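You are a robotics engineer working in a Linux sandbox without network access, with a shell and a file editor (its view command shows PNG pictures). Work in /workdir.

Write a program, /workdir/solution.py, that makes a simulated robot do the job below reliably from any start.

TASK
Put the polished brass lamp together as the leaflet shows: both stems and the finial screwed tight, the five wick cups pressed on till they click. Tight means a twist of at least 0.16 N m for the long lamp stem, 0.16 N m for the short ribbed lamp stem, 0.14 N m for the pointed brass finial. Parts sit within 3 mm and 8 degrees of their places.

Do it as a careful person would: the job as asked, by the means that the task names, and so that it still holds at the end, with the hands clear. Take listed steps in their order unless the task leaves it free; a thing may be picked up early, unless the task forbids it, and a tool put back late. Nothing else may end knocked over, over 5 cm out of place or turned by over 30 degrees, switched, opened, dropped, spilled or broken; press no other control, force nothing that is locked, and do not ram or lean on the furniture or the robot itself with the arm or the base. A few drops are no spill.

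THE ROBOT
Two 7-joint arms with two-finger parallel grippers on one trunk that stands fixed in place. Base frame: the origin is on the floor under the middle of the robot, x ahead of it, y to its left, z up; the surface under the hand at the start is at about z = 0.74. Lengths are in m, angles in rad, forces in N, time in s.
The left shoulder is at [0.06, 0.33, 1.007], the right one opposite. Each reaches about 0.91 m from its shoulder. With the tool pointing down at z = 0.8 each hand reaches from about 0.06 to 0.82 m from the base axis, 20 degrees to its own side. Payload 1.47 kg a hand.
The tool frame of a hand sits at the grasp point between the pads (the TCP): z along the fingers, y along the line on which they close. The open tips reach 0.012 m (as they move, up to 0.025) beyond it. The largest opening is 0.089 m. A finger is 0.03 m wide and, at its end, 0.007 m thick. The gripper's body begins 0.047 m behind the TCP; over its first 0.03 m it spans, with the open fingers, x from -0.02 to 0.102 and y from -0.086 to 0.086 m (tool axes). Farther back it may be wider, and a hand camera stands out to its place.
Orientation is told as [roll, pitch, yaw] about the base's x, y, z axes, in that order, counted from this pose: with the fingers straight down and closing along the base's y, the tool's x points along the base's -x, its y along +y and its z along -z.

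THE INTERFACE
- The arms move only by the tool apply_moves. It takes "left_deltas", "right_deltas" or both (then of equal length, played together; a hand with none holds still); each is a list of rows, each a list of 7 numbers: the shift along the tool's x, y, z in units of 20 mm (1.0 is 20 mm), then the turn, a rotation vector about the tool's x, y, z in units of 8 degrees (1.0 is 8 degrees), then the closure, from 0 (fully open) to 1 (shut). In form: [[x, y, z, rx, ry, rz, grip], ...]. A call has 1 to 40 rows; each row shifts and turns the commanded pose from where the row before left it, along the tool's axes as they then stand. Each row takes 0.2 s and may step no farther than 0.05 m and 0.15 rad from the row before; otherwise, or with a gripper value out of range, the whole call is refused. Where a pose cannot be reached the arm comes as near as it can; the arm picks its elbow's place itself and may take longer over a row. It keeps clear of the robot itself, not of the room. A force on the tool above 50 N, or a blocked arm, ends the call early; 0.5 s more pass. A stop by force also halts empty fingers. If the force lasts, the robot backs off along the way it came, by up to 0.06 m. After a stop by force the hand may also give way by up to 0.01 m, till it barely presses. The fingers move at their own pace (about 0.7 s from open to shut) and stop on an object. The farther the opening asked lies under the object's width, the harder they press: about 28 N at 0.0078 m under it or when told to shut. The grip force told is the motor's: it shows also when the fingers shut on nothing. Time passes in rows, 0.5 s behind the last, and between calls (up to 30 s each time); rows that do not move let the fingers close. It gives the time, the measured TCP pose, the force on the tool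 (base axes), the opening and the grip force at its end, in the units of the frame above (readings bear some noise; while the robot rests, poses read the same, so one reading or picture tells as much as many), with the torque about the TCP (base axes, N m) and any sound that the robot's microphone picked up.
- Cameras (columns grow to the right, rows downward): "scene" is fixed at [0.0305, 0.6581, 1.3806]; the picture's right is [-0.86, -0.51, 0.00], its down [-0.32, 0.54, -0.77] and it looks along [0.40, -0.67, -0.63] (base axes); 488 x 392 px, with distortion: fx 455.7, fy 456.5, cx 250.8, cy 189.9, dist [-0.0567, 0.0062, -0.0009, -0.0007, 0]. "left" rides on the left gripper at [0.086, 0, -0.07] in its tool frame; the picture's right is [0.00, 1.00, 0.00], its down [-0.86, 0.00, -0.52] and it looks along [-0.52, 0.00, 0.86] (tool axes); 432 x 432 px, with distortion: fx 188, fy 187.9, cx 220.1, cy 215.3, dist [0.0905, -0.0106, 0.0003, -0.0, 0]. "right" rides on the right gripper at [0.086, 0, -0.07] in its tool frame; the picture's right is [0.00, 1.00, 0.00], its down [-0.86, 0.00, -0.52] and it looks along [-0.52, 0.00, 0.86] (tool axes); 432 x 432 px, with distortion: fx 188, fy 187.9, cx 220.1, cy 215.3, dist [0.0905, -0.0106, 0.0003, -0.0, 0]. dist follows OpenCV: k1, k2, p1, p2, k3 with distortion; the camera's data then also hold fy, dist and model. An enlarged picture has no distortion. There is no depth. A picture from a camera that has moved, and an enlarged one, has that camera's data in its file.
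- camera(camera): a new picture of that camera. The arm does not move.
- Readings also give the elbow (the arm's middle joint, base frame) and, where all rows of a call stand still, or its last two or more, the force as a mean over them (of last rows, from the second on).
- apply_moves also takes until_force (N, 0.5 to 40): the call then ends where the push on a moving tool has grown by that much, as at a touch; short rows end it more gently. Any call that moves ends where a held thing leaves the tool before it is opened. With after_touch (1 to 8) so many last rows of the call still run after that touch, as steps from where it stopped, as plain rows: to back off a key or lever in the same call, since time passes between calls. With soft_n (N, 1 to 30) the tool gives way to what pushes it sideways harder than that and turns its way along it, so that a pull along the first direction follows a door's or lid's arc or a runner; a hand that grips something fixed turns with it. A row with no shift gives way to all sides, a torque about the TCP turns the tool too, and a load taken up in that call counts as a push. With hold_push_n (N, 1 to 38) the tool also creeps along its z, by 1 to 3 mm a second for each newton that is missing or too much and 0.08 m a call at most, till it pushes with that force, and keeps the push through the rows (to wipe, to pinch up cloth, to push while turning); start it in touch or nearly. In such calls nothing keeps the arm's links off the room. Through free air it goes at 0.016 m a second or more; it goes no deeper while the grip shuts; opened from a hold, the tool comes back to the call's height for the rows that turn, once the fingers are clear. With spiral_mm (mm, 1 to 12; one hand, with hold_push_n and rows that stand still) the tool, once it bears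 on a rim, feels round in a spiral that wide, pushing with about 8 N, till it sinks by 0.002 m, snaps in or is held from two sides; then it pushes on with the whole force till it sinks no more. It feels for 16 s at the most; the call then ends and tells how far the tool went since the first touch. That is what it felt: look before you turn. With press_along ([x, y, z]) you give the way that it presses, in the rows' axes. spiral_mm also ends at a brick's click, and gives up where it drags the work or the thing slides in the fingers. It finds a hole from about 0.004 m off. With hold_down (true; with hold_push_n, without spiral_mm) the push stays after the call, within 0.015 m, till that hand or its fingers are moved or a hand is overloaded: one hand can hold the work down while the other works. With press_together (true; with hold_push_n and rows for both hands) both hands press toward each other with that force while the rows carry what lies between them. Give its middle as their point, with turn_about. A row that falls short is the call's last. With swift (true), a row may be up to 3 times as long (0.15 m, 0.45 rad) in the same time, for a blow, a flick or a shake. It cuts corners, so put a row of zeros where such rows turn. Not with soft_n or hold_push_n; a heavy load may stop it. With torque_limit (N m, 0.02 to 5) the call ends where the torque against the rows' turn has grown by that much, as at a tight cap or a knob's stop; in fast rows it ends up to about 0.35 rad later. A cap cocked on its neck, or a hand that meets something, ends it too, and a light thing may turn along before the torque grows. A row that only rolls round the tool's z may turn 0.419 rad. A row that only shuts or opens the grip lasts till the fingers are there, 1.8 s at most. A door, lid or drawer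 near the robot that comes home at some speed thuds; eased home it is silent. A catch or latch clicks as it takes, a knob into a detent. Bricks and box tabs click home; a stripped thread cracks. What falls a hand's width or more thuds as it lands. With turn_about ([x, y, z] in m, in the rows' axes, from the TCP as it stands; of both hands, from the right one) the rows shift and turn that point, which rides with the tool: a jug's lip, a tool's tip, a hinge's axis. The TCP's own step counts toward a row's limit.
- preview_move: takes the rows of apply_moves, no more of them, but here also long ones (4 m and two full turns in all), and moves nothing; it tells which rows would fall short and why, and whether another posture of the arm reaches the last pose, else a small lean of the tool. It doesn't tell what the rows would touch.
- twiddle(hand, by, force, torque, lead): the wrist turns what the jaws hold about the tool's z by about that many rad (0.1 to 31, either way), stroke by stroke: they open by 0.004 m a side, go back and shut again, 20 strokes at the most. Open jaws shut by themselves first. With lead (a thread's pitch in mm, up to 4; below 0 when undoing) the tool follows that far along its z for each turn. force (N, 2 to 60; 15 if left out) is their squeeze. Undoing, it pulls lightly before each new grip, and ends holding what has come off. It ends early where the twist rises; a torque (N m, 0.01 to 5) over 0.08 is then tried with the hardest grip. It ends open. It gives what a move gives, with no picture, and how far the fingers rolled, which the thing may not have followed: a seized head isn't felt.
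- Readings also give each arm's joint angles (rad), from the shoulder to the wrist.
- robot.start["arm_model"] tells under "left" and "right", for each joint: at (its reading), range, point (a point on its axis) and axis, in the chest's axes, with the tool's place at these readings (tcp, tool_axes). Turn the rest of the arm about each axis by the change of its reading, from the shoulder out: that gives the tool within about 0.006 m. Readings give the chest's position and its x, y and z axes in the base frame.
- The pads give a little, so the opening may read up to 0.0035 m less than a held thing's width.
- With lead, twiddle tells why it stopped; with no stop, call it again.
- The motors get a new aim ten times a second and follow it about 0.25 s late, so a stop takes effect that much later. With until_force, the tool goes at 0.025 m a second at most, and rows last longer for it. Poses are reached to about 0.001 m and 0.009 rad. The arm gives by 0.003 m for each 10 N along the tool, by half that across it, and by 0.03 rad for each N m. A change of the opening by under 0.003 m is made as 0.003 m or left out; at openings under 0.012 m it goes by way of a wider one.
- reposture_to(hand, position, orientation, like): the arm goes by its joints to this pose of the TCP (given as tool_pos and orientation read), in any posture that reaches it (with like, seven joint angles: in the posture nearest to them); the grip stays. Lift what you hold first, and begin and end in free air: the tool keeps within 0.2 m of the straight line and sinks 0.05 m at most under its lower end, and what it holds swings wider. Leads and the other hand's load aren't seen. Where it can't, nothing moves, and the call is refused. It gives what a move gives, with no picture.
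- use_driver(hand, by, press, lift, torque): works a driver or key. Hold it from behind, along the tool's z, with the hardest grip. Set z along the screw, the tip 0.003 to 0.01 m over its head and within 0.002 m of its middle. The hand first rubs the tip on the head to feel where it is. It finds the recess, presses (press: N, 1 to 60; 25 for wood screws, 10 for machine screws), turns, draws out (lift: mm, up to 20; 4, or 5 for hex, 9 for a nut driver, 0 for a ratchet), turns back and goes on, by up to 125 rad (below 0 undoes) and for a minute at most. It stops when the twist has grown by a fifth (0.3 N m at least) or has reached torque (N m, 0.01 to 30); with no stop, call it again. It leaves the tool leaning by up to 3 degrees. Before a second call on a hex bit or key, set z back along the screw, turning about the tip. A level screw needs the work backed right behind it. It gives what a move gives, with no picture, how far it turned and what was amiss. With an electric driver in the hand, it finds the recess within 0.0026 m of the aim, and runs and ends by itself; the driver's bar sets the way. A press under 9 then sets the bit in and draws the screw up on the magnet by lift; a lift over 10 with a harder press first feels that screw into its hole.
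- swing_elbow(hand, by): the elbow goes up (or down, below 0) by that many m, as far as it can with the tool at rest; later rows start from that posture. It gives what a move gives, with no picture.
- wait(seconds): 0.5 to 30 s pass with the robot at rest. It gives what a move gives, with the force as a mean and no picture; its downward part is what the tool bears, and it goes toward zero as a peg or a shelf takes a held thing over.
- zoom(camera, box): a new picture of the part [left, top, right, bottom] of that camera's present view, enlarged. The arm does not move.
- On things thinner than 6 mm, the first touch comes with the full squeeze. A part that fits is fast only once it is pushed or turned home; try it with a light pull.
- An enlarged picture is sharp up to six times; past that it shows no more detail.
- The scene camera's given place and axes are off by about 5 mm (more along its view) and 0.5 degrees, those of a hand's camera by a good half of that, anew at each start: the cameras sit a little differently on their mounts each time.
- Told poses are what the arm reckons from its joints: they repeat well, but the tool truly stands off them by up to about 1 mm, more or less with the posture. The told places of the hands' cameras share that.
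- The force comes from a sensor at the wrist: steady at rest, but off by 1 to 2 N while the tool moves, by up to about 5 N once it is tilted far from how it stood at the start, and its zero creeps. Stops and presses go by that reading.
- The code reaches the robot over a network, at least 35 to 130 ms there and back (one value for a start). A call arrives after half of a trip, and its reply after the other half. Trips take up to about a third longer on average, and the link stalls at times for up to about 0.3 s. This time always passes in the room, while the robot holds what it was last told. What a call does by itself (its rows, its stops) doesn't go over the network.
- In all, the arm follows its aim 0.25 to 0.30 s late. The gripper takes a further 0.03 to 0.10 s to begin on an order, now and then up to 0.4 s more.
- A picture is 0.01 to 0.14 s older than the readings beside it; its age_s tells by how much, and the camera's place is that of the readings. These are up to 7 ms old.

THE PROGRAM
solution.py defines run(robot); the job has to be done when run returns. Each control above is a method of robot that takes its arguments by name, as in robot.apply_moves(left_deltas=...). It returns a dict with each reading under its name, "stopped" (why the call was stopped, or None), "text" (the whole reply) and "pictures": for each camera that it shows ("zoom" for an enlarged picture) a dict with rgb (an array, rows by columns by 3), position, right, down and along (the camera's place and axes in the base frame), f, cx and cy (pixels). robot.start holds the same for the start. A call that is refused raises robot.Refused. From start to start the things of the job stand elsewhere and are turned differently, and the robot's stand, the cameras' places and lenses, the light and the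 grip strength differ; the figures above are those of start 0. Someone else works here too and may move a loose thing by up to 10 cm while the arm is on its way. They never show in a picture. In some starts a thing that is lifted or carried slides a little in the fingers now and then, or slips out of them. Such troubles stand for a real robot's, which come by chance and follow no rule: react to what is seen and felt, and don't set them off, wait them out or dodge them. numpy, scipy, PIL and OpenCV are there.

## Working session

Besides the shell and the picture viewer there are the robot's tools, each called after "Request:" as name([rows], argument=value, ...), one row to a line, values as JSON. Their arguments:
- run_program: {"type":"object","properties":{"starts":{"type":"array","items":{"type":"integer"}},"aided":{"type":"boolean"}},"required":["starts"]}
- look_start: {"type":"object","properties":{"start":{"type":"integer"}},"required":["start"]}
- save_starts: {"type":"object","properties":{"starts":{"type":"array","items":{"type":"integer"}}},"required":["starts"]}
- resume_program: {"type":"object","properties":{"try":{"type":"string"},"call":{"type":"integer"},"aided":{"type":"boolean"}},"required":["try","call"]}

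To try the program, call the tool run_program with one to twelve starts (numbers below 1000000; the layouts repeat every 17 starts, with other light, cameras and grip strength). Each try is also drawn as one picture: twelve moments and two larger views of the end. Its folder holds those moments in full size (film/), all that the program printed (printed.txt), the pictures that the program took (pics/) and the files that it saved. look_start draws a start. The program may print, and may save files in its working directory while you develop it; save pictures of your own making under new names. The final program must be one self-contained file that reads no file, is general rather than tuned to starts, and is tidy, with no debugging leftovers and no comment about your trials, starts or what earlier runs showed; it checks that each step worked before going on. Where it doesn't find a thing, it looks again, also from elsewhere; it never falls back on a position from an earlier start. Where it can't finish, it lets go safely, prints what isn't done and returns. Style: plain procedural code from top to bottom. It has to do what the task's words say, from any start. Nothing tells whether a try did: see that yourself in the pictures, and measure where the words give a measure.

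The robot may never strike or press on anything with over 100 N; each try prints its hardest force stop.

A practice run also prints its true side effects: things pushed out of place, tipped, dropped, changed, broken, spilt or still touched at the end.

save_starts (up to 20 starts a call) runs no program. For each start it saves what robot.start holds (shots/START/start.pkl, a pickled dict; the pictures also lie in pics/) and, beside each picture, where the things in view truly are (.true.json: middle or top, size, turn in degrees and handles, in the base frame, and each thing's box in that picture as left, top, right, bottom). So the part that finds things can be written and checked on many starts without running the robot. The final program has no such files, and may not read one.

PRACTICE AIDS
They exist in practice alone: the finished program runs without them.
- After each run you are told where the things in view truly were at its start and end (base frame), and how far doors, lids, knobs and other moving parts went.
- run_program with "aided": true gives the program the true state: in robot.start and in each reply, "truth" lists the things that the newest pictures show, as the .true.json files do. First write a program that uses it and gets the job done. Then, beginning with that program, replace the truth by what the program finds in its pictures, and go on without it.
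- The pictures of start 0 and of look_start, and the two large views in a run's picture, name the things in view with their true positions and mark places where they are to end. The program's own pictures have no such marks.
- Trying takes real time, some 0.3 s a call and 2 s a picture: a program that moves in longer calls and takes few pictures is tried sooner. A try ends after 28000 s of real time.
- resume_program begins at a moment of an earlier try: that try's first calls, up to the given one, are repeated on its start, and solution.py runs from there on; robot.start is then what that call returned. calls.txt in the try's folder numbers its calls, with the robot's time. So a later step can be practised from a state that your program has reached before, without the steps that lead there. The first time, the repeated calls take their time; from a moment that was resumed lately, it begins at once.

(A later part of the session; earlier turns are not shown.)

```bash
cd /workdir/dev; cat s7_lamp.py
```

```text
# ---------------------------------------------------------------- putting parts on the lamp

STEPS = ["dish", "bead", "long", "ring", "bead", "short", "cup", "cup", "cup", "cup", "cup", "bowl", "finial"]
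# The height of the highest seat of each kind above the base of the foot.
SEATS = {"dish": 0.046, "bead": 0.18, "long": 0.086, "ring": 0.156, "short": 0.2, "cup": 0.172, "bowl": 0.244,
         "finial": 0.266}
SCREWED = ("long", "short", "finial")
PITCH = 0.0015
THREAD_LENGTH = 0.006
# The angle through which a part is sure to run freely on its thread.
FREE_RUN = 3.1 * 2 * np.pi
TWIST = 0.24


def open_seats(kind):
    """Where a part of this kind goes next, in the lamp's axes, and how far the stud or peg stands above that."""
    if kind == "cup":
        pegs = [PEG_RADIUS * heading(k * FIFTH) + SEATS["cup"] * UP for k in range(5)]
        return [peg for peg in pegs if all(norm(peg - part.p) > 0.01 for part in state.mounted)], 0.008
    seat = SEATS[kind] if kind != "bead" or any(part.kind == "ring" for part in state.mounted) else 0.066
    return [seat * UP], max(corners_of(part)[:, 2].max() for part in state.mounted) - seat


def mounting_poses(held, near_yaw):
    """Pairs of a seat and the tool pose that holds the part just above its stud or peg, the handiest first."""
    seats, stud = open_seats(held.kind)
    frames = [resting_frame(held, yaw) for yaw in near_yaw + np.arange(24) * np.pi / 12]
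    if held.kind == "bowl":
        frames = [state.lamp.R @ rot(UP * (k + 0.5) * FIFTH) for k in range(5)]
    options = []
    for seat in seats:
        for R in frames:
            pose = pose_for(held, state.lamp.p + state.lamp.R @ seat + stud * UP, R)
            cost = 0.2 * abs(wrap(split_frame(pose[1])[0] - near_yaw))
            if held.kind == "cup":
                cost += 3 * (1 - pose[1][:, 0] @ state.lamp.R @ seat / PEG_RADIUS)
            if held.kind == "ring":
                cost += 2 * abs(wrap(np.arctan2(R[1, 0], R[0, 0]) - np.pi, FIFTH))
            options.append((cost, seat, pose))
    return [option[1:] for option in sorted(options, key=lambda option: option[0])]


def plan_mount(hand, joints, start, held, tree):
    """Ways to carry the part to a seat on the lamp."""
    loaded, opened = gripper_skin(held.width, held), gripper_skin(held.width + 0.012)
    stud, tries = open_seats(held.kind)[1], 0
    for seat, pose in mounting_poses(held, split_frame(start[1])[0]):
        seated = raised(pose, -stud)
        if held.kind == "cup" and min(room_at(at, opened, tree) for at in (seated, raised(pose, 0.02))) < 0.008:
            continue
        for hover in (0.04, 0.015):
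            if not within_reach(hand, raised(pose, hover)):
                continue
            tries += 1
            if tries > 30:
                return
            found = route(hand, joints, start, raised(pose, hover), loaded, tree, low=True)
            if found and follows(hand, found[1], line(raised(pose, hover), seated)[1:], tree) is not None:
                yield Record(seat=seat, legs=found[0], seated=seated)
                break


def fetch(kind):
    """Takes a part of this kind from above with a hand that can bring it to the lamp; tells which hand."""
    for _ in range(4):
        freshen()
        things = [thing for thing in state.loose if thing.kind == kind]
        if not things:
            raise Retry(f"the {kind} is missing")
        things.sort(key=lambda thing: norm(thing.p - state.lamp.p))
        tree, unable = obstacles(), set()
        for thing in [thing for thing in things if is_upright(thing)]:
            grasps, others = clear_grasps(thing, top_grasps(thing)), obstacles(thing)
            for hand in hands_for(thing):
                yaw = split_frame(pose_of(hand)[1])[0]
                grasps.sort(key=lambda grasp: grasp.cost + 0.2 * abs(wrap(split_frame(grasp.pose[1])[0] - yaw)))
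                for grasp in grasps[:8] if hand not in unable else []:
                    joints = plan_pick(hand, thing, grasp, tree)
                    if joints is None or abs(joints[6]) > TURNING_LIMIT:
                        continue
                    held = copy_of(in_tool(grasp.pose, thing), width=grasp.width)
                    if not next(plan_mount(hand, joints, backed_off(grasp.pose, BACK_OFF), held, others), None):
                        unable.add(hand)
                        break
                    if pick(hand, thing, grasp):
                        return hand
        if not any(shift(thing, [hand for hand in HANDS if hand not in unable]) for thing in things):
            raise Retry(f"no grip on the {kind} was found", things[0].p)
    raise Retry(f"the {kind} could not be brought within reach")


def roll(hand, angle, step, lead=0.0, **options):
    """Turns the tool about its own z, following a thread of this lead. Tells whether it stopped, and the angle made."""
    count = int(abs(angle) / step) + 1
    row = [0, 0, lead * angle / (2 * np.pi) / count / 0.02, 0, 0, angle / count / np.radians(8), state.closure[hand]]
    winding, yaw = winding_of(hand), split_frame(pose_of(hand)[1])[0]
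    stopped = drive(hand, [[float(value) for value in row]] * count, **options)
    made = winding - winding_of(hand)
    return stopped, made + wrap(yaw - split_frame(pose_of(hand)[1])[0] - made)


def room_to_turn(hand):
    return 0.92 * (winding_of(hand) + TURNING_LIMIT)


def wind_back(hand):
    roll(hand, min(0.92 * (winding_of(hand) - TURNING_LIMIT), 0), 0.41)


def relocate_lamp(hand):
    """Looks for the lamp in a wide view past the part in the hand."""
    view = panorama(hand)
    hide(view, in_world(hand, state.held[hand]))
    return locate_lamp([view], 0.13)


def aim_at_seat(hand, seat):
    """Looks at the part and the lamp; tells the tool pose in which the part sits on the seat."""
    pause(hand, 1)
    held = look_at_load(hand)
    if not locate_lamp([close_up(hand, state.lamp, 0.012)]):
        if not relocate_lamp(hand):
            raise Retry("the lamp is not where it was", state.lamp.p)
        return None
    R = resting_frame(held, split_frame(pose_of(hand)[1])[0])
    if held.kind == "bowl":
        R = rot(UP * wrap(yaw_of(state.lamp) + FIFTH / 2 - np.arctan2(R[1, 0], R[0, 0]), FIFTH)) @ R
    if norm(held.R[:, 2] + UP) < 0.025:
        R = tool_frame(split_frame(R @ held.R.T)[0]) @ held.R
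    return pose_for(held, state.lamp.p + state.lamp.R @ seat, R)


def height_over(hand, seated):
    return pose_of(hand)[0][2] - seated[0][2]


def lower_onto(hand, seated, stud, enough):
    """Lowers the part over the stud until it touches down; feels for the hole if it lands on the stud's end."""
    above = raised(seated, stud + 0.005)
    if not glide(hand, above, until_force=5):
        settle(hand, above)
        glide(hand, raised(seated, -0.006), step=0.003, until_force=5)
    note('lowered', mm(height_over(hand, seated)), 'of', stud * 1e3, mm(pose_of(hand)[0] - seated[0])[:2], reading(hand, 'wrist_force'))
    if height_over(hand, seated) > enough and not clicked():
        pause(hand, 2, hold_push_n=9, spiral_mm=5)
        note('spiral', mm(height_over(hand, seated)), mm(pose_of(hand)[0] - seated[0])[:2], state.reading['stopped'], [k for k in state.reading['text'].split('\n') if 'spiral' in k or 'touch' in k])
        glide(hand, (np.append(pose_of(hand)[0][:2], seated[0][2] - 0.006), seated[1]), step=0.003, until_force=5)
        note('lowered again', mm(height_over(hand, seated)), reading(hand, 'wrist_force'))
    return height_over(hand, seated) <= enough + 0.0015 or clicked()


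def lift_off(hand, height):
    """Raises a part that did not go on; a screwed one is also turned back."""
    kind = state.held[hand].kind
    for _ in range(4):
        p, R = pose_of(hand)
        blocked = glide(hand, (np.append(p[:2], height), R), step=0.003, until_force=8)
        if kind in SCREWED:
            wind_back(hand)
        if not blocked:
            return
    raise Stuck(f"the {kind} sticks on the lamp")


def twist_on(hand):
    pause(hand, 2)
    return float(reading(hand, "ft_torque")[2])


def holds_fast(hand, idle):
    """Tries the part in the fingers with a light pull."""
    return bear(hand, idle, -3.0, 0.0028)


def start_thread(hand, idle):
    """Gives a part that sits on its stud a first turn. Tells the angle made, or None if the thread did not catch."""
    p, R = pose_of(hand)
    angle = room_to_turn(hand)
    pivot = in_world(hand, state.held[hand]).p * [1, 1, 0]
    poses = [(pivot + rot(-UP * a) @ (p - pivot) - UP * (PITCH * a / (2 * np.pi) + min(a, 0.5) * 0.002), rot(-UP * a) @ R)
             for a in np.linspace(0, angle, int(angle / 0.145) + 2)]
    stopped = drive(hand, rows_along(hand, poses), torque_limit=0.15)
    note('first stroke', angle, stopped, reading(hand, 'wrist_force'), reading(hand, 'ft_torque'), 'idle', idle)
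    z = pose_of(hand)[0][2]
    caught = holds_fast(hand, idle)
    note('pull', caught, mm(pose_of(hand)[0][2] - z), reading(hand, 'wrist_force'))
    return angle if caught else None


def grip_anew(hand, kind, axis, turned):
    """Lets go of a screwed part, turns back and grips it again. Tells the force and the twist read without touch."""
    set_opening(hand, TOP_GRIP[kind][1] + 0.011)
    wind_back(hand)
    thread = max(THREAD_LENGTH - PITCH * turned / (2 * np.pi), 0)
    height = state.lamp.p[2] + SEATS[kind] + thread + TOP_GRIP[kind][0] + tip_reach(TOP_GRIP[kind][1])
    settle(hand, (np.append(axis, height), tool_frame(split_frame(pose_of(hand)[1])[0])), 0.0007)
    zero, idle = twist_on(hand), force_on(hand)
    set_opening(hand, 0)
    if abs(opening_of(hand) + 0.001 - TOP_GRIP[kind][1]) > 0.004:
        let_go(hand, 0.1, TOP_GRIP[kind][1])
        raise Retry(f"the {kind} is not on its stud", state.lamp.p)
    return idle, zero


def screw_in(hand, idle):
    """Screws a part on till it is tight; tells whether the thread caught.

    For the last turn the hand presses down, so that the foot doesn't turn along on the felt.
    """
    kind = state.held[hand].kind
    turned = start_thread(hand, idle)
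    if turned is None:
        return False
    state.held[hand], stopped, twists = None, False, []
    while turned < 2 * np.pi * THREAD_LENGTH / PITCH + 12:
        idle, zero = grip_anew(hand, kind, pose_of(hand)[0][:2], turned)
        if not stopped and turned < FREE_RUN - 1:
            stopped, made = roll(hand, min(room_to_turn(hand), FREE_RUN - turned), 0.41, PITCH, torque_limit=0.15)
            turned += made
            note('stroke', stopped, turned / 2 / np.pi, reading(hand, 'wrist_force'), reading(hand, 'ft_torque'), 'zero', zero, opening_of(hand), winding_of(hand))
            continue
        twist = 0.0
        for _ in range(12):
            bear(hand, idle, 11, 0.003)
            if abs(twist) < 0.06:
                turned += roll(hand, room_to_turn(hand), 0.1, PITCH, torque_limit=0.11)[1]
            else:
                turned += roll(hand, np.clip((TWIST + 0.03 - twist) / 1.6, 0.05, 0.16), 0.05)[1]
            twist = twist_on(hand) - zero
            note('twist', twist, turned / 2 / np.pi, reading(hand, 'wrist_force') - idle, winding_of(hand))
            twists.append(twist)
            if twist > TWIST or sum(other > 0.8 * TWIST for other in twists) > 4:
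                state.lamp.p[:2] = pose_of(hand)[0][:2]
                if turned < 0.6 * FREE_RUN:
                    raise Stuck(f"the {kind} jams on its thread")
                return True
            if room_to_turn(hand) < 0.4:
                break
    raise Stuck(f"the {kind} does not get tight")


def clicked():
    return "snap" in state.sounds or "click" in state.sounds


def press_on(hand):
    """Lets go of a cup on its peg and presses on its rim till it clicks. If it isn't fast, it is taken back."""
    held, gripping = state.held[hand], pose_of(hand)
    over_rim = OUTLINES["cup"][-1][0] / 1000 - TOP_GRIP["cup"][0]
    let_go(hand, over_rim + 0.008)
    if not clicked():
        set_opening(hand, 0.022)
        settle(hand, raised(gripping, over_rim + 0.008), 0.001)
        idle = force_on(hand)
        if not glide(hand, raised(gripping, over_rim - 0.007), step=0.002, until_force=4):
            glide(hand, raised(gripping, 0.1))
            raise Retry("the cup fell off its peg", gripping[0])
        note('rim', mm(pose_of(hand)[0] - gripping[0]), clicked())
        bear(hand, idle, 43, 0.012, clicked)
        note('press', mm(pose_of(hand)[0] - gripping[0]), force_on(hand) - idle, state.sounds, opening_of(hand))
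        glide(hand, raised(gripping, over_rim + 0.012), step=0.01)
    if clicked():
        return True
    set_opening(hand, held.width + 0.012)
    glide(hand, gripping, until_force=4)
    idle = force_on(hand)
    set_opening(hand, 0)
    state.held[hand] = held
    return holds_fast(hand, idle)


def put_on(hand):
    """Carries the part in the hand to its seat and fixes it there."""
    kind, width = state.held[hand].kind, state.held[hand].width
    stud = open_seats(kind)[1]
    # After a miss, the aim is moved to either side along the way in which the fingers don't centre the part.
    asides = [0.0, 0.0, 0.0016, -0.0016]
    for _ in range(7):
        plans = plan_mount(hand, reading(hand, "joint angles"), pose_of(hand), state.held[hand], obstacles())
        plan = next((plan for plan in plans if previewed(hand, preview_poses(hand, plan.legs, [plan.seated]))), None)
        if plan is None:
            raise Retry(f"no way to the lamp was found for the {kind}")
        go(hand, plan.legs)
        if kind in SCREWED:
            wind_back(hand)
        hover = pose_of(hand)
        seated = aim_at_seat(hand, plan.seat)
        if seated is None or norm((seated[0] - hover[0])[:2]) > 0.012:
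            continue
        seated = seated[0] + asides.pop(0) * seated[1][:, 0], seated[1]
        part = in_tool((state.lamp.p, state.lamp.R), copy_of(state.held[hand], R=seated[1] @ state.held[hand].R))
        idle, state.sounds = force_on(hand), ""
        if kind in SCREWED:
            done = lower_onto(hand, seated, stud, stud + 0.008) and screw_in(hand, idle)
        elif kind == "cup":
            done = lower_onto(hand, seated, stud, 0.0035) and press_on(hand)
        else:
            done = lower_onto(hand, seated, stud, 0.009)
        note('PUT', kind, done)
        if done:
            add_to_lamp(kind, plan.seat, yaw_of(part))
            top = corners_of(state.lamp)[:, 2].max() if kind != "cup" else pose_of(hand)[0][2]
            let_go(hand, top + 0.042 - pose_of(hand)[0][2], width)
            return
        lift_off(hand, hover[0][2])
        if not asides:
            break
    raise Retry(f"the {kind} did not go on")


def add_to_lamp(kind, seat, yaw):
    if kind == "ring":
        state.lamp.R = rot(UP * yaw) @ state.lamp.R
    state.mounted.append(new_thing(kind, seat, rot(UP * yaw * (kind == "bowl"))))
    shape = make_shape([piece @ part.R.T + part.p for part in state.mounted for piece in part.shape.pieces],
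                       np.vstack([part.shape.skin @ part.R.T + part.p for part in state.mounted]))
    state.lamp = copy_of(state.lamp, shape=shape)


# ---------------------------------------------------------------- the job

def persist(action, attempts=8):
    """Carries out an action; after a mishap, frees the hands, looks again and tries anew."""
    trouble = None
    for _ in range(attempts):
        try:
            if trouble:
                free_hands()
                search(trouble.place)
            return action()
        except Retry as error:
            print("Trying again:", error)
            note('RETRY', str(error))
            trouble = error
    raise Stuck(str(trouble))


def free_hands():
    for hand in HANDS:
        held = state.held[hand]
        if held:
            if norm((pose_of(hand)[0] - state.lamp.p)[:2]) < LAMP_ZONE:
                glide(hand, raised(pose_of(hand), 0.03), until_force=8)
                relocate_lamp(hand)
            tilts = (0.0, LYING_TILT.get(held.kind, 0.0))[bool(norm(held.R[:, 2] + UP) > 1.25):]
            for sidesteps in (2, 1, 0):
                if any(set_down(hand, tilt, free_spots(in_world(hand, held), not tilt)) for tilt in tilts):
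                    break
                if not sidesteps or not sidestep(hand):
                    raise Stuck(f"no place was found to set the {held.kind} down")


def give_up(hand):
    """Lowers what is still in the hand until it rests on something, and lets go of it."""
    p, R = pose_of(hand)
    try:
        if state.held[hand]:
            glide(hand, (np.append(p[:2], state.table_height), R), step=0.004, until_force=3)
        if state.closure[hand] == 1:
            let_go(hand, 0.1)
        park(hand)
    except Retry as error:
        print(f"The {hand} hand is not parked:", error)


def needs_shifting(thing):
    if not is_upright(thing):
        return True
    if thing.kind in ("cup", "bowl", "finial", "short") and norm((thing.p - state.lamp.p)[:2]) < LAMP_ZONE:
        return True
    return not any(within_reach(hand, grasp.pose) and within_reach(hand, backed_off(grasp.pose, BACK_OFF))
                   for grasp in clear_grasps(thing, top_grasps(thing)) for hand in HANDS)


def lay_out():
    """Stands up a part that lies, or clears one out of the lamp's way while that is still low. Tells whether it did."""
    freshen()
    things = sorted(filter(needs_shifting, state.loose), key=lambda thing: norm(middle_of(thing) - state.lamp.p))
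    return any(shift(thing) for thing in things)


def find_all():
    if missing():
        raise Retry("not all parts were found: " + ", ".join(missing()))


def mount(kind):
    put_on(fetch(kind))


def inspect():
    """Looks the finished lamp over from three sides."""
    views = views_around(HANDS[state.parked["left"]], state.lamp.p, 0.3, 3)
    if not views or not locate_lamp(views, 0.13):
        raise Stuck("the finished lamp could not be seen")
    parts = [copy_of(part, p=state.lamp.p + state.lamp.R @ part.p, R=state.lamp.R @ part.R) for part in state.mounted]
    note('inspect', len(views), [(part.kind, absence(part, views)) for part in parts])
    lacking = [part.kind for part in parts if absence(part, views) > 0.2]
    if lacking:
        raise Stuck("not in its place: " + ", ".join(lacking))


def assemble():
    for _ in range(16):
        if not persist(lay_out):
            break
    for kind in STEPS:
        persist(lambda: mount(kind))
    persist(inspect)


def set_up(robot):
    state.robot, state.reading = robot, dict(robot.start)
    state.arms = {hand: read_arm(hand) for hand in HANDS}
    for hand in HANDS:
        state.arms[hand].parked = parked_links(hand)
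    state.mount, state.casts = {hand: np.zeros(6) for hand in HANDS}, {hand: [] for hand in HANDS}
    state.closure, state.held = {hand: 0.0 for hand in HANDS}, {hand: None for hand in HANDS}
    state.parked = {hand: False for hand in HANDS}
    state.shapes, state.loose, state.mounted, state.puzzles, state.lamp = SHAPES, [], [], [], None
    state.surveyed, state.warned, state.sounds, state.table_height = False, False, "", TABLE_HEIGHT
    set_ground(np.full(MAP_SIZE, TABLE_HEIGHT), np.zeros(MAP_SIZE))


def run(robot):
    set_up(robot)
    try:
        for hand in HANDS:
            p, R = pose_of(hand)
            glide(hand, (np.append(p[:2], max(p[2], 1.06)), R))
        persist(first_survey)
        persist(find_all, 3)
        assemble()
        print("The lamp is put together.")
    except Stuck as error:
        print(f"Not finished: {error}. Still to be put on:", ", ".join(STEPS[max(len(state.mounted) - 1, 0):]) or "nothing")
        with suppress(Retry, Stuck):
            free_hands()
    for hand in sorted(HANDS, key=lambda hand: state.parked[hand]):
        give_up(hand)
```

```bash
cd /workdir/dev; cat s6_work.py
```

```text
# ---------------------------------------------------------------- picking and setting down

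# For a grip from above: the height of the finger tips over the part's base, and its width there.
TOP_GRIP = {"dish": (0.006, 0.024), "bead": (0.003, 0.0315), "long": (0.062, 0.028), "ring": (0.012, 0.025),
            "short": (0.017, 0.028), "cup": (0.012, 0.035), "bowl": (0.009, 0.024), "finial": (0.014, 0.027)}
WAIST_WIDTH = {"long": 0.0295, "short": 0.028, "finial": 0.027, "cup": 0.035, "bead": 0.0315}
BACK_OFF = 0.09
LAMP_ZONE = 0.165


def is_upright(thing):
    return tilt_of(thing) < (0.45 if thing.kind in ("dish", "bowl", "ring") else 0.3)


def new_grasp(side, height, width, slant=0.0, flip=1, depth=0.0, aside=0.0, cost=0.0, endwise=False):
    """The fingers close to this width at this height of the part's axis, and their tips reach depth beyond it.

    The tool is slanted from the axis towards the side, with its camera towards the part's top or, flipped,
    away from it. Endwise, the fingers close along the axis instead of across it.
    """
    return Record(side=side, height=height, width=width, slant=slant, flip=flip, depth=depth, aside=aside, cost=cost,
                  endwise=endwise)


def grasp_pose(thing, grasp):
    axis = thing.R[:, 2]
    side = grasp.side - (grasp.side @ axis) * axis
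    side /= norm(side)
    z = -axis * np.cos(grasp.slant) - side * np.sin(grasp.slant)
    x = (axis * np.sin(grasp.slant) - side * np.cos(grasp.slant)) * grasp.flip
    if grasp.endwise:
        x = np.cross(z, x)
    contact = thing.p + grasp.height * axis
    return contact - grasp.aside * x - (tip_reach(grasp.width) - grasp.depth) * z, np.column_stack([x, np.cross(z, x), z])


def top_grasps(thing):
    return [new_grasp(heading(yaw), *TOP_GRIP[thing.kind]) for yaw in np.arange(24) * np.pi / 12]


def waist_grasps(kind, side, slant, flip=1, cost=0.0):
    """Deep grips in the middle of the pads cost the least."""
    return [new_grasp(side, WAIST[kind], WAIST_WIDTH[kind], slant, flip, depth, aside,
                      cost + (0.012 - depth) * 250 + abs(aside) * 60 + (depth < 0.006))
            for depth in (0.012, 0.01, 0.0085, 0.007, 0.005, 0.0035) for aside in (0.0, 0.003, 0.006, -0.004)]


def all_grasps(thing):
    """Every way to take a part up in order to move it."""
    kind, tilt = thing.kind, tilt_of(thing)
    around = [heading(yaw) for yaw in np.arange(16) * np.pi / 8]
    if is_upright(thing) and kind in WAIST:
        return top_grasps(thing) + [grasp for side in around for slant in (0.1, 0.25, 0.4, 0.6, 0.8)
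                                    for grasp in waist_grasps(kind, side, slant)]
    if is_upright(thing):
        height, width = TOP_GRIP[kind]
        return top_grasps(thing) + [new_grasp(side, height + 0.013 * slant, width, slant, cost=3 * slant)
                                    for side in around for slant in (0.2, 0.35)]
    if kind not in WAIST:
        return []
    if tilt > 2.6:
        return [new_grasp(side, 0.001, OUTLINES[kind][0][1] / 500, np.pi - 0.6, 1, 0.004, 0.004) for side in around]
    leans = [(lean, 1) for lean in (0.6, 0.52, 0.44, 0.35, 0.26, 0.13, 0.0, -0.3, -0.6)]
    leans += [(lean, -1) for lean in (0.0, -0.3, 0.3, 0.6, 0.9)]
    grasps, length = [], OUTLINES[kind][-1][0] / 1000
    for roll in (0.0, 0.2, -0.2, 0.4, -0.4, 0.6, -0.6):
        side = rot(thing.R[:, 2] * roll) @ UP
        for lean, flip in leans:
            grasps += waist_grasps(kind, side, tilt - lean, flip, 4 * abs(roll))
            if kind == "long":
                grasps.append(new_grasp(side, 0.088, 0.0098, tilt - lean, flip, 0.004, cost=9 + abs(roll)))
        if kind in ("short", "finial") and abs(tilt - np.pi / 2) < 0.2:
            grasps += [new_grasp(side, length / 2, length, tilt, flip, depth, cost=6 + abs(roll), endwise=True)
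                       for flip in (1, -1) for depth in (0.008, 0.005)]
    return grasps


def clear_grasps(thing, grasps):
    """Those grasps for which there is room, each with its pose and opening, the best first."""
    tree, skins, clear, taken = obstacles(thing), {}, [], {}
    for grasp in sorted(grasps, key=lambda grasp: grasp.cost):
        way = (*grasp.side, grasp.slant, grasp.flip, grasp.height)
        if taken.get(way, 0) >= 3:
            continue
        grasp.pose = grasp_pose(thing, grasp)
        for spare, fine in ((0.014, 0.0), (0.008, 1.0)):
            grasp.opening = grasp.width + spare
            for width in (grasp.opening, grasp.width):
                if width not in skins:
                    skins[width] = gripper_skin(width)
            room = room_at(grasp.pose, skins[grasp.width], tree)
            for back in (0.0, 0.012, 0.025, 0.045, 0.07):
                if room > 0.0025:
                    room = min(room, room_at(backed_off(grasp.pose, back), skins[grasp.opening], tree))
            if room > 0.0025:
                grasp.cost += fine + 300 * max(0.012 - room, 0)
                clear.append(grasp)
                taken[way] = taken.get(way, 0) + 1
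                break
    return sorted(clear, key=lambda grasp: grasp.cost)


def plan_pick(hand, thing, grasp, tree):
    """The joint angles after the part is lifted, or None if the hand can't get there."""
    above = backed_off(grasp.pose, BACK_OFF)
    if not within_reach(hand, grasp.pose):
        return None
    found = route(hand, reading(hand, "joint angles"), pose_of(hand), above, gripper_skin(grasp.opening), tree)
    if found and follows(hand, found[1], line(above, grasp.pose)[1:], tree) is not None:
        return found[1]
    return None


def look_closely(hand, thing):
    """Refits a part from close by, and makes sure that nothing has been put beside it."""
    view = close_up(hand, thing, 0.045)
    spread = [0.008, 0.008, 0.0003, 0.015, 0.015, 0.04]
    again = fit(thing, [view], LEVEL if thing.level else spread, 0.0002)
    again = fit(again, [view], LEVEL if thing.level else spread, 0.0002, 0.002)
    note('close', mm(middle_of(again) - middle_of(thing)), 'ax', norm(again.R[:, 2] - thing.R[:, 2]), 'm', again.match, again.seen, 'abs', absence(again, [view]), err(again))
    others = [other for other in state.loose if other is not thing]
    if again.match < 0.6 or again.seen < 0.025 or absence(again, [view]) > 0.12:
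        state.loose = others
        raise Retry(f"the {thing.kind} is not where it was", thing.p)
    state.loose = others + [again]
    strange = (view.label == BRASS) & ~cover(view, state.loose + [state.lamp], 0.005)
    strange = overhead(view, strange, state.table_height + 0.02) & state.table
    if cv2.distanceTransform(strange, cv2.DIST_L2, 5).max() * MAP_CELL > 0.008 and not state.warned:
        state.warned = True
        raise Retry(f"something new lies beside the {thing.kind}", thing.p)
    state.warned = False
    return again


def pick(hand, thing, grasp):
    """Takes the part and lifts it. Tells whether the arm could get there."""
    note('PICK', hand, thing.kind, middle_of(thing), 't', tilt_of(thing), *([] if grasp.slant == 0 else ['s', grasp.slant, grasp.flip, 'd', grasp.depth, grasp.aside]))
    take_turn(hand)
    set_opening(hand, grasp.opening)
    if travel(hand, [backed_off(grasp.pose, BACK_OFF)], [grasp.pose]) is None:
        return False
    pause(hand, 1)
    before, thing = middle_of(thing), look_closely(hand, thing)
    poses = [grasp_pose(thing, grasp), (grasp.pose[0] + (middle_of(thing) - before) * [1, 1, 0], grasp.pose[1])]
    skin, tree = gripper_skin(grasp.opening), obstacles(thing)
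    pose = next((pose for pose in poses if room_at(pose, skin, tree, -0.001) > 0.001), None)
    if pose is None:
        raise Retry(f"there is no room for that grip on the {thing.kind}")
    near = backed_off(pose, min(max((corners_of(thing) - pose[0]) @ -pose[1][:, 2]) + 0.03, 0.045))
    touched = glide(hand, near, until_force=6)
    if not touched:
        settle(hand, near, 0.001)
        touched = glide(hand, pose, until_force=6)
    if not touched:
        settle(hand, pose)
    held = in_tool(pose_of(hand), thing)
    if (pose[0] - pose_of(hand)[0]) @ pose[1][:, 2] > 0.003:
        trouble = "met something above"
    else:
        set_opening(hand, 0)
        pause(hand, 1)
        held = in_tool(pose_of(hand), thing)
        held.p[1] -= (held.p + grasp.height * held.R[:, 2])[1]
        trouble = "missed" if abs(opening_of(hand) + 0.001 - grasp.width) > 0.004 else None
        note('gripped', mm(opening_of(hand)), 'TOUCHED' * touched, mm((pose_of(hand)[0] - pose[0]) @ pose[1]), reading(hand, 'wrist_force'))
    state.loose = [other for other in state.loose if other is not thing]
    if not trouble:
        gripped = in_world(hand, held)
        view = close_up(hand, gripped, 0.012)
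        note('absence', absence(gripped, [view]), err(gripped))
        trouble = "took a poor hold of" if absence(gripped, [view]) > 0.25 else None
    if trouble:
        set_opening(hand, grasp.opening)
        glide(hand, backed_off(pose, BACK_OFF), step=0.02)
        raise Retry(f"the fingers {trouble} the {thing.kind}", thing.p)
    held.width, held.grasp = opening_of(hand), grasp
    state.held[hand] = held
    glide(hand, backed_off(pose, 0.02), step=0.007)
    glide(hand, backed_off(pose, BACK_OFF), step=0.02)
    return True


def look_at_load(hand):
    """Measures how the part now sits between the fingers; a tilt is only believed if it is plain to see."""
    held, pose = state.held[hand], pose_of(hand)
    view = close_up(hand, in_world(hand, held), 0.014)
    spin = 0.05 if held.kind in ("ring", "bowl") else 0.003
    fits = []
    for slid, spread in ((0.0, [0.0004, 0.0003, 0.002, 0.003, 0.004 + 0.02 * held.grasp.slant, spin]),
                         (0.004, [0.004, 0.0005, 0.004, 0.01, 0.2, spin])):
        guess = in_world(hand, held)
        guess.p = guess.p - slid * UP
        fits.append(fit(guess, [view], spread, 0.0004, 0.004, pose[1]))
        again = fits[-1]
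        note('load', mm(in_tool(pose, again).p - held.p), 'ax', in_tool(pose, again).R[:2, 2] - held.R[:2, 2], 'm', again.match, again.seen, 'abs', absence(again, [view]), err(again), 'was', err(in_world(hand, held)))
    firm, loose = fits
    best = loose if firm.match < 0.6 and loose.match > 0.75 and loose.seen > 1.4 * firm.seen else firm
    if best.match > 0.6 and best.seen > 0.025:
        state.held[hand] = in_tool(pose, copy_of(best, sightings=[]))
    return state.held[hand]


def pose_for(held, p, R):
    """The tool pose that brings a held part to this pose."""
    frame = R @ held.R.T
    return p - frame @ held.p, frame


def resting_frame(held, yaw, tilt=0.0):
    """The part's frame when it stands upright, or lies at this tilt, and the tool is turned to this yaw."""
    R = tool_frame(yaw) @ held.R
    normal = np.cross(UP, R[:, 2])
    return rot(normal / max(norm(normal), 1e-9) * (tilt - np.arctan2(norm(normal), R[2, 2]))) @ R


def reaches_lamp(hand, kind):
    top = state.lamp.p + UP * (SEATS[kind] + TOP_GRIP[kind][0] + 0.05)
    return within_reach(hand, (top, FINGERS_DOWN))


def free_spots(thing, upright, takers=HANDS):
    """Flat places clear of the lamp, the edges and other parts, from which the thing can be taken to the lamp."""
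    radius = np.hypot(*thing.shape.points[:, :2].T).max() if upright else thing.shape.middle[2]
    size = int(2 * (radius + 0.01) / MAP_CELL)
    flat = ndimage.maximum_filter(state.floor, size) == ndimage.minimum_filter(state.floor, size)
    inside = ndimage.distance_transform_edt(np.pad(state.table, 1))[1:-1, 1:-1] * MAP_CELL
    spots = cell_points(0.0)
    spots[..., 2] = state.floor
    chosen = (flat & (inside > radius + 0.045) & (ndimage.maximum_filter(state.bank, 90) == 0))[::12, ::12]
    spots = spots[::12, ::12][chosen]
    gap = obstacles(thing).query(spots + 0.012 * UP)[0] - radius
    hands = [hand for hand in takers if reaches_lamp(hand, thing.kind)] or HANDS
    costs = []
    for spot, room in zip(spots, gap):
        far = norm((spot - state.lamp.p)[:2])
        easy = any(SIDE[hand] * spot[1] > -0.12 and within_reach(hand, (spot + 0.24 * UP, FINGERS_DOWN))
                   and within_reach(hand, (spot * [0.9, 1, 1] + 0.03 * UP, FINGERS_DOWN)) for hand in hands)
        if room > 0.035 and far > LAMP_ZONE + 0.015 + max(radius - 0.02, 0) and spot[0] > 0.24 and easy:
            costs.append((norm(spot - thing.p) + 0.7 * far + 3 * max(0.06 - room, 0), tuple(spot)))
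    return [np.array(spot) for _, spot in sorted(costs)]


def resting_pose(held, spot, R):
    corners = held.shape.points @ R.T
    middle = R @ held.shape.middle
    return pose_for(held, spot - middle * [1, 1, 0] - corners[:, 2].min() * UP, R)


def can_be_stood_up(thing, tree):
    grasp = new_grasp(UP, WAIST[thing.kind], WAIST_WIDTH[thing.kind], tilt_of(thing) - 0.5, 1, 0.006, 0.003)
    poses = [backed_off(grasp_pose(thing, grasp), back) for back in (0, 0.045, BACK_OFF)]
    skin = gripper_skin(grasp.width + 0.03)
    return (any(all(within_reach(hand, pose) for pose in poses) for hand in HANDS)
            and all(room_at(pose, skin, tree) > 0.012 for pose in poses))


def placed_at(held, pose):
    return copy_of(held, p=pose[0] + pose[1] @ held.p, R=pose[1] @ held.R)


def plan_set_down(hand, joints, start, held, tilt, spots, without=None):
    """Yields ways in which the hand can set the part down on one of the spots and get away again."""
    loaded, opened, tries = gripper_skin(held.width, held), gripper_skin(held.width + 0.013), 0
    shoulder, tree = state.arms[hand].points[0], obstacles(without)
    frames = [resting_frame(held, yaw, tilt) for yaw in np.arange(16) * np.pi / 8]
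    for spot in [spot for spot in spots if SIDE[hand] * spot[1] > -0.14][:70]:
        outward = (spot - shoulder) / norm(spot - shoulder)
        poses = sorted((resting_pose(held, spot, R) for R in frames),
                       key=lambda pose: 0.1 * norm(rotvec(pose[1].T @ start[1])) + abs(pose[1][:, 2] @ outward - 0.6))
        poses = (pose for pose in poses if within_reach(hand, pose)
                 and all(room_at(backed_off(pose, back), opened, tree, 0.0005, 0.01) >= 0.01 for back in (0, 0.035, 0.07))
                 and (not tilt or can_be_stood_up(placed_at(held, pose), tree)))
        for pose in islice(poses, 5):
            tries += 1
            if tries > 30:
                return
            above, away = raised(pose, 0.035), backed_off(pose, 0.07)
            found = route(hand, joints, start, above, loaded, tree, low=True)
            after = follows(hand, found[1], line(above, pose)[1:] + line(pose, away)[1:], tree) if found else None
            if after is not None and way_out(hand, after, away, opened, obstacles(without, [placed_at(held, pose)])):
                yield Record(spot=spot, legs=found[0], pose=pose)


def set_down(hand, tilt, spots):
    """Stands the part in the hand on one of the spots, or lays it there at this tilt. Tells whether one was found."""
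    held = look_at_load(hand)
    plans = plan_set_down(hand, reading(hand, "joint angles"), pose_of(hand), held, tilt, spots)
    plan = next((plan for plan in plans
                 if previewed(hand, preview_poses(hand, plan.legs, [plan.pose, backed_off(plan.pose, 0.07)]))), None)
    if plan is None:
        return False
    note('SET DOWN', plan.spot, split_frame(plan.pose[1]), tilt)
    go(hand, plan.legs)
    pause(hand, 1)
    held = look_at_load(hand)
    pose = resting_pose(held, plan.spot, resting_frame(held, split_frame(plan.pose[1])[0], tilt))
    settle(hand, raised(pose, 0.012), 0.002)
    touched = glide(hand, raised(pose, -0.012), until_force=3)
    note('down', touched, mm(pose_of(hand)[0] - pose[0]))
    thing = in_world(hand, held)
    if not tilt:
        thing = copy_of(new_thing(held.kind, np.append(thing.p[:2], plan.spot[2]), rot(UP * yaw_of(thing))), level=True)
    state.loose.append(thing)
    let_go(hand, 0.07)
    if tilt:
        search(thing.p, thing)
    return True


def let_go(hand, back, width=None):
    state.held[hand] = None
    set_opening(hand, (width or opening_of(hand)) + 0.013)
    pose = pose_of(hand)
    glide(hand, backed_off(pose, min(back, 0.022)), step=0.01)
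    if back > 0.025:
        glide(hand, backed_off(pose, back))


def hands_for(thing):
    return sorted(HANDS, key=lambda hand: -SIDE[hand] * thing.p[1] + 0.05 * state.parked[hand])


def shift(thing, takers=HANDS):
    """Moves a part to a free spot and stands it up there, or, failing that, lays it down there for a better grip."""
    tree = obstacles()
    grasps = clear_grasps(thing, all_grasps(thing))
    for tilt in (0.0, min(tilt_of(thing), 1.6))[:2 - is_upright(thing)]:
        spots = free_spots(thing, not tilt, takers)
        suited = [grasp for grasp in grasps if tilt or (grasp.flip > 0 and grasp.slant < 1.35)]
        suited.sort(key=lambda grasp: grasp.cost + (abs(grasp.slant - tilt) if tilt else 2 * grasp.slant))
        failures = []
        for grasp, hand in [(grasp, hand) for grasp in suited for hand in hands_for(thing) if spots]:
            held = copy_of(in_tool(grasp.pose, thing), width=grasp.width)
            way = (hand, *grasp.side, round(grasp.slant, 1), grasp.flip, grasp.height)
            if (way in failures or not within_reach(hand, backed_off(grasp.pose, BACK_OFF))
                    or lowest_point(held, resting_frame(held, 0.0, tilt)) < 0.0005):
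                continue
            joints = plan_pick(hand, thing, grasp, tree)
            start = backed_off(grasp.pose, BACK_OFF)
            if (joints is not None and next(plan_set_down(hand, joints, start, held, tilt, spots, thing), None)
                    and pick(hand, thing, grasp)):
                if not set_down(hand, tilt, spots):
                    raise Retry(f"no place was found for the {thing.kind}")
                return True
            failures.append(way)
    return False


def lowest_point(held, R):
    """How far the gripper stays above the surface on which the held part stands in this frame."""
    p, frame = resting_pose(held, np.zeros(3), R)
    skin = gripper_skin(held.width)
    return (skin.points @ frame[2] - skin.padding).min() + p[2]
```

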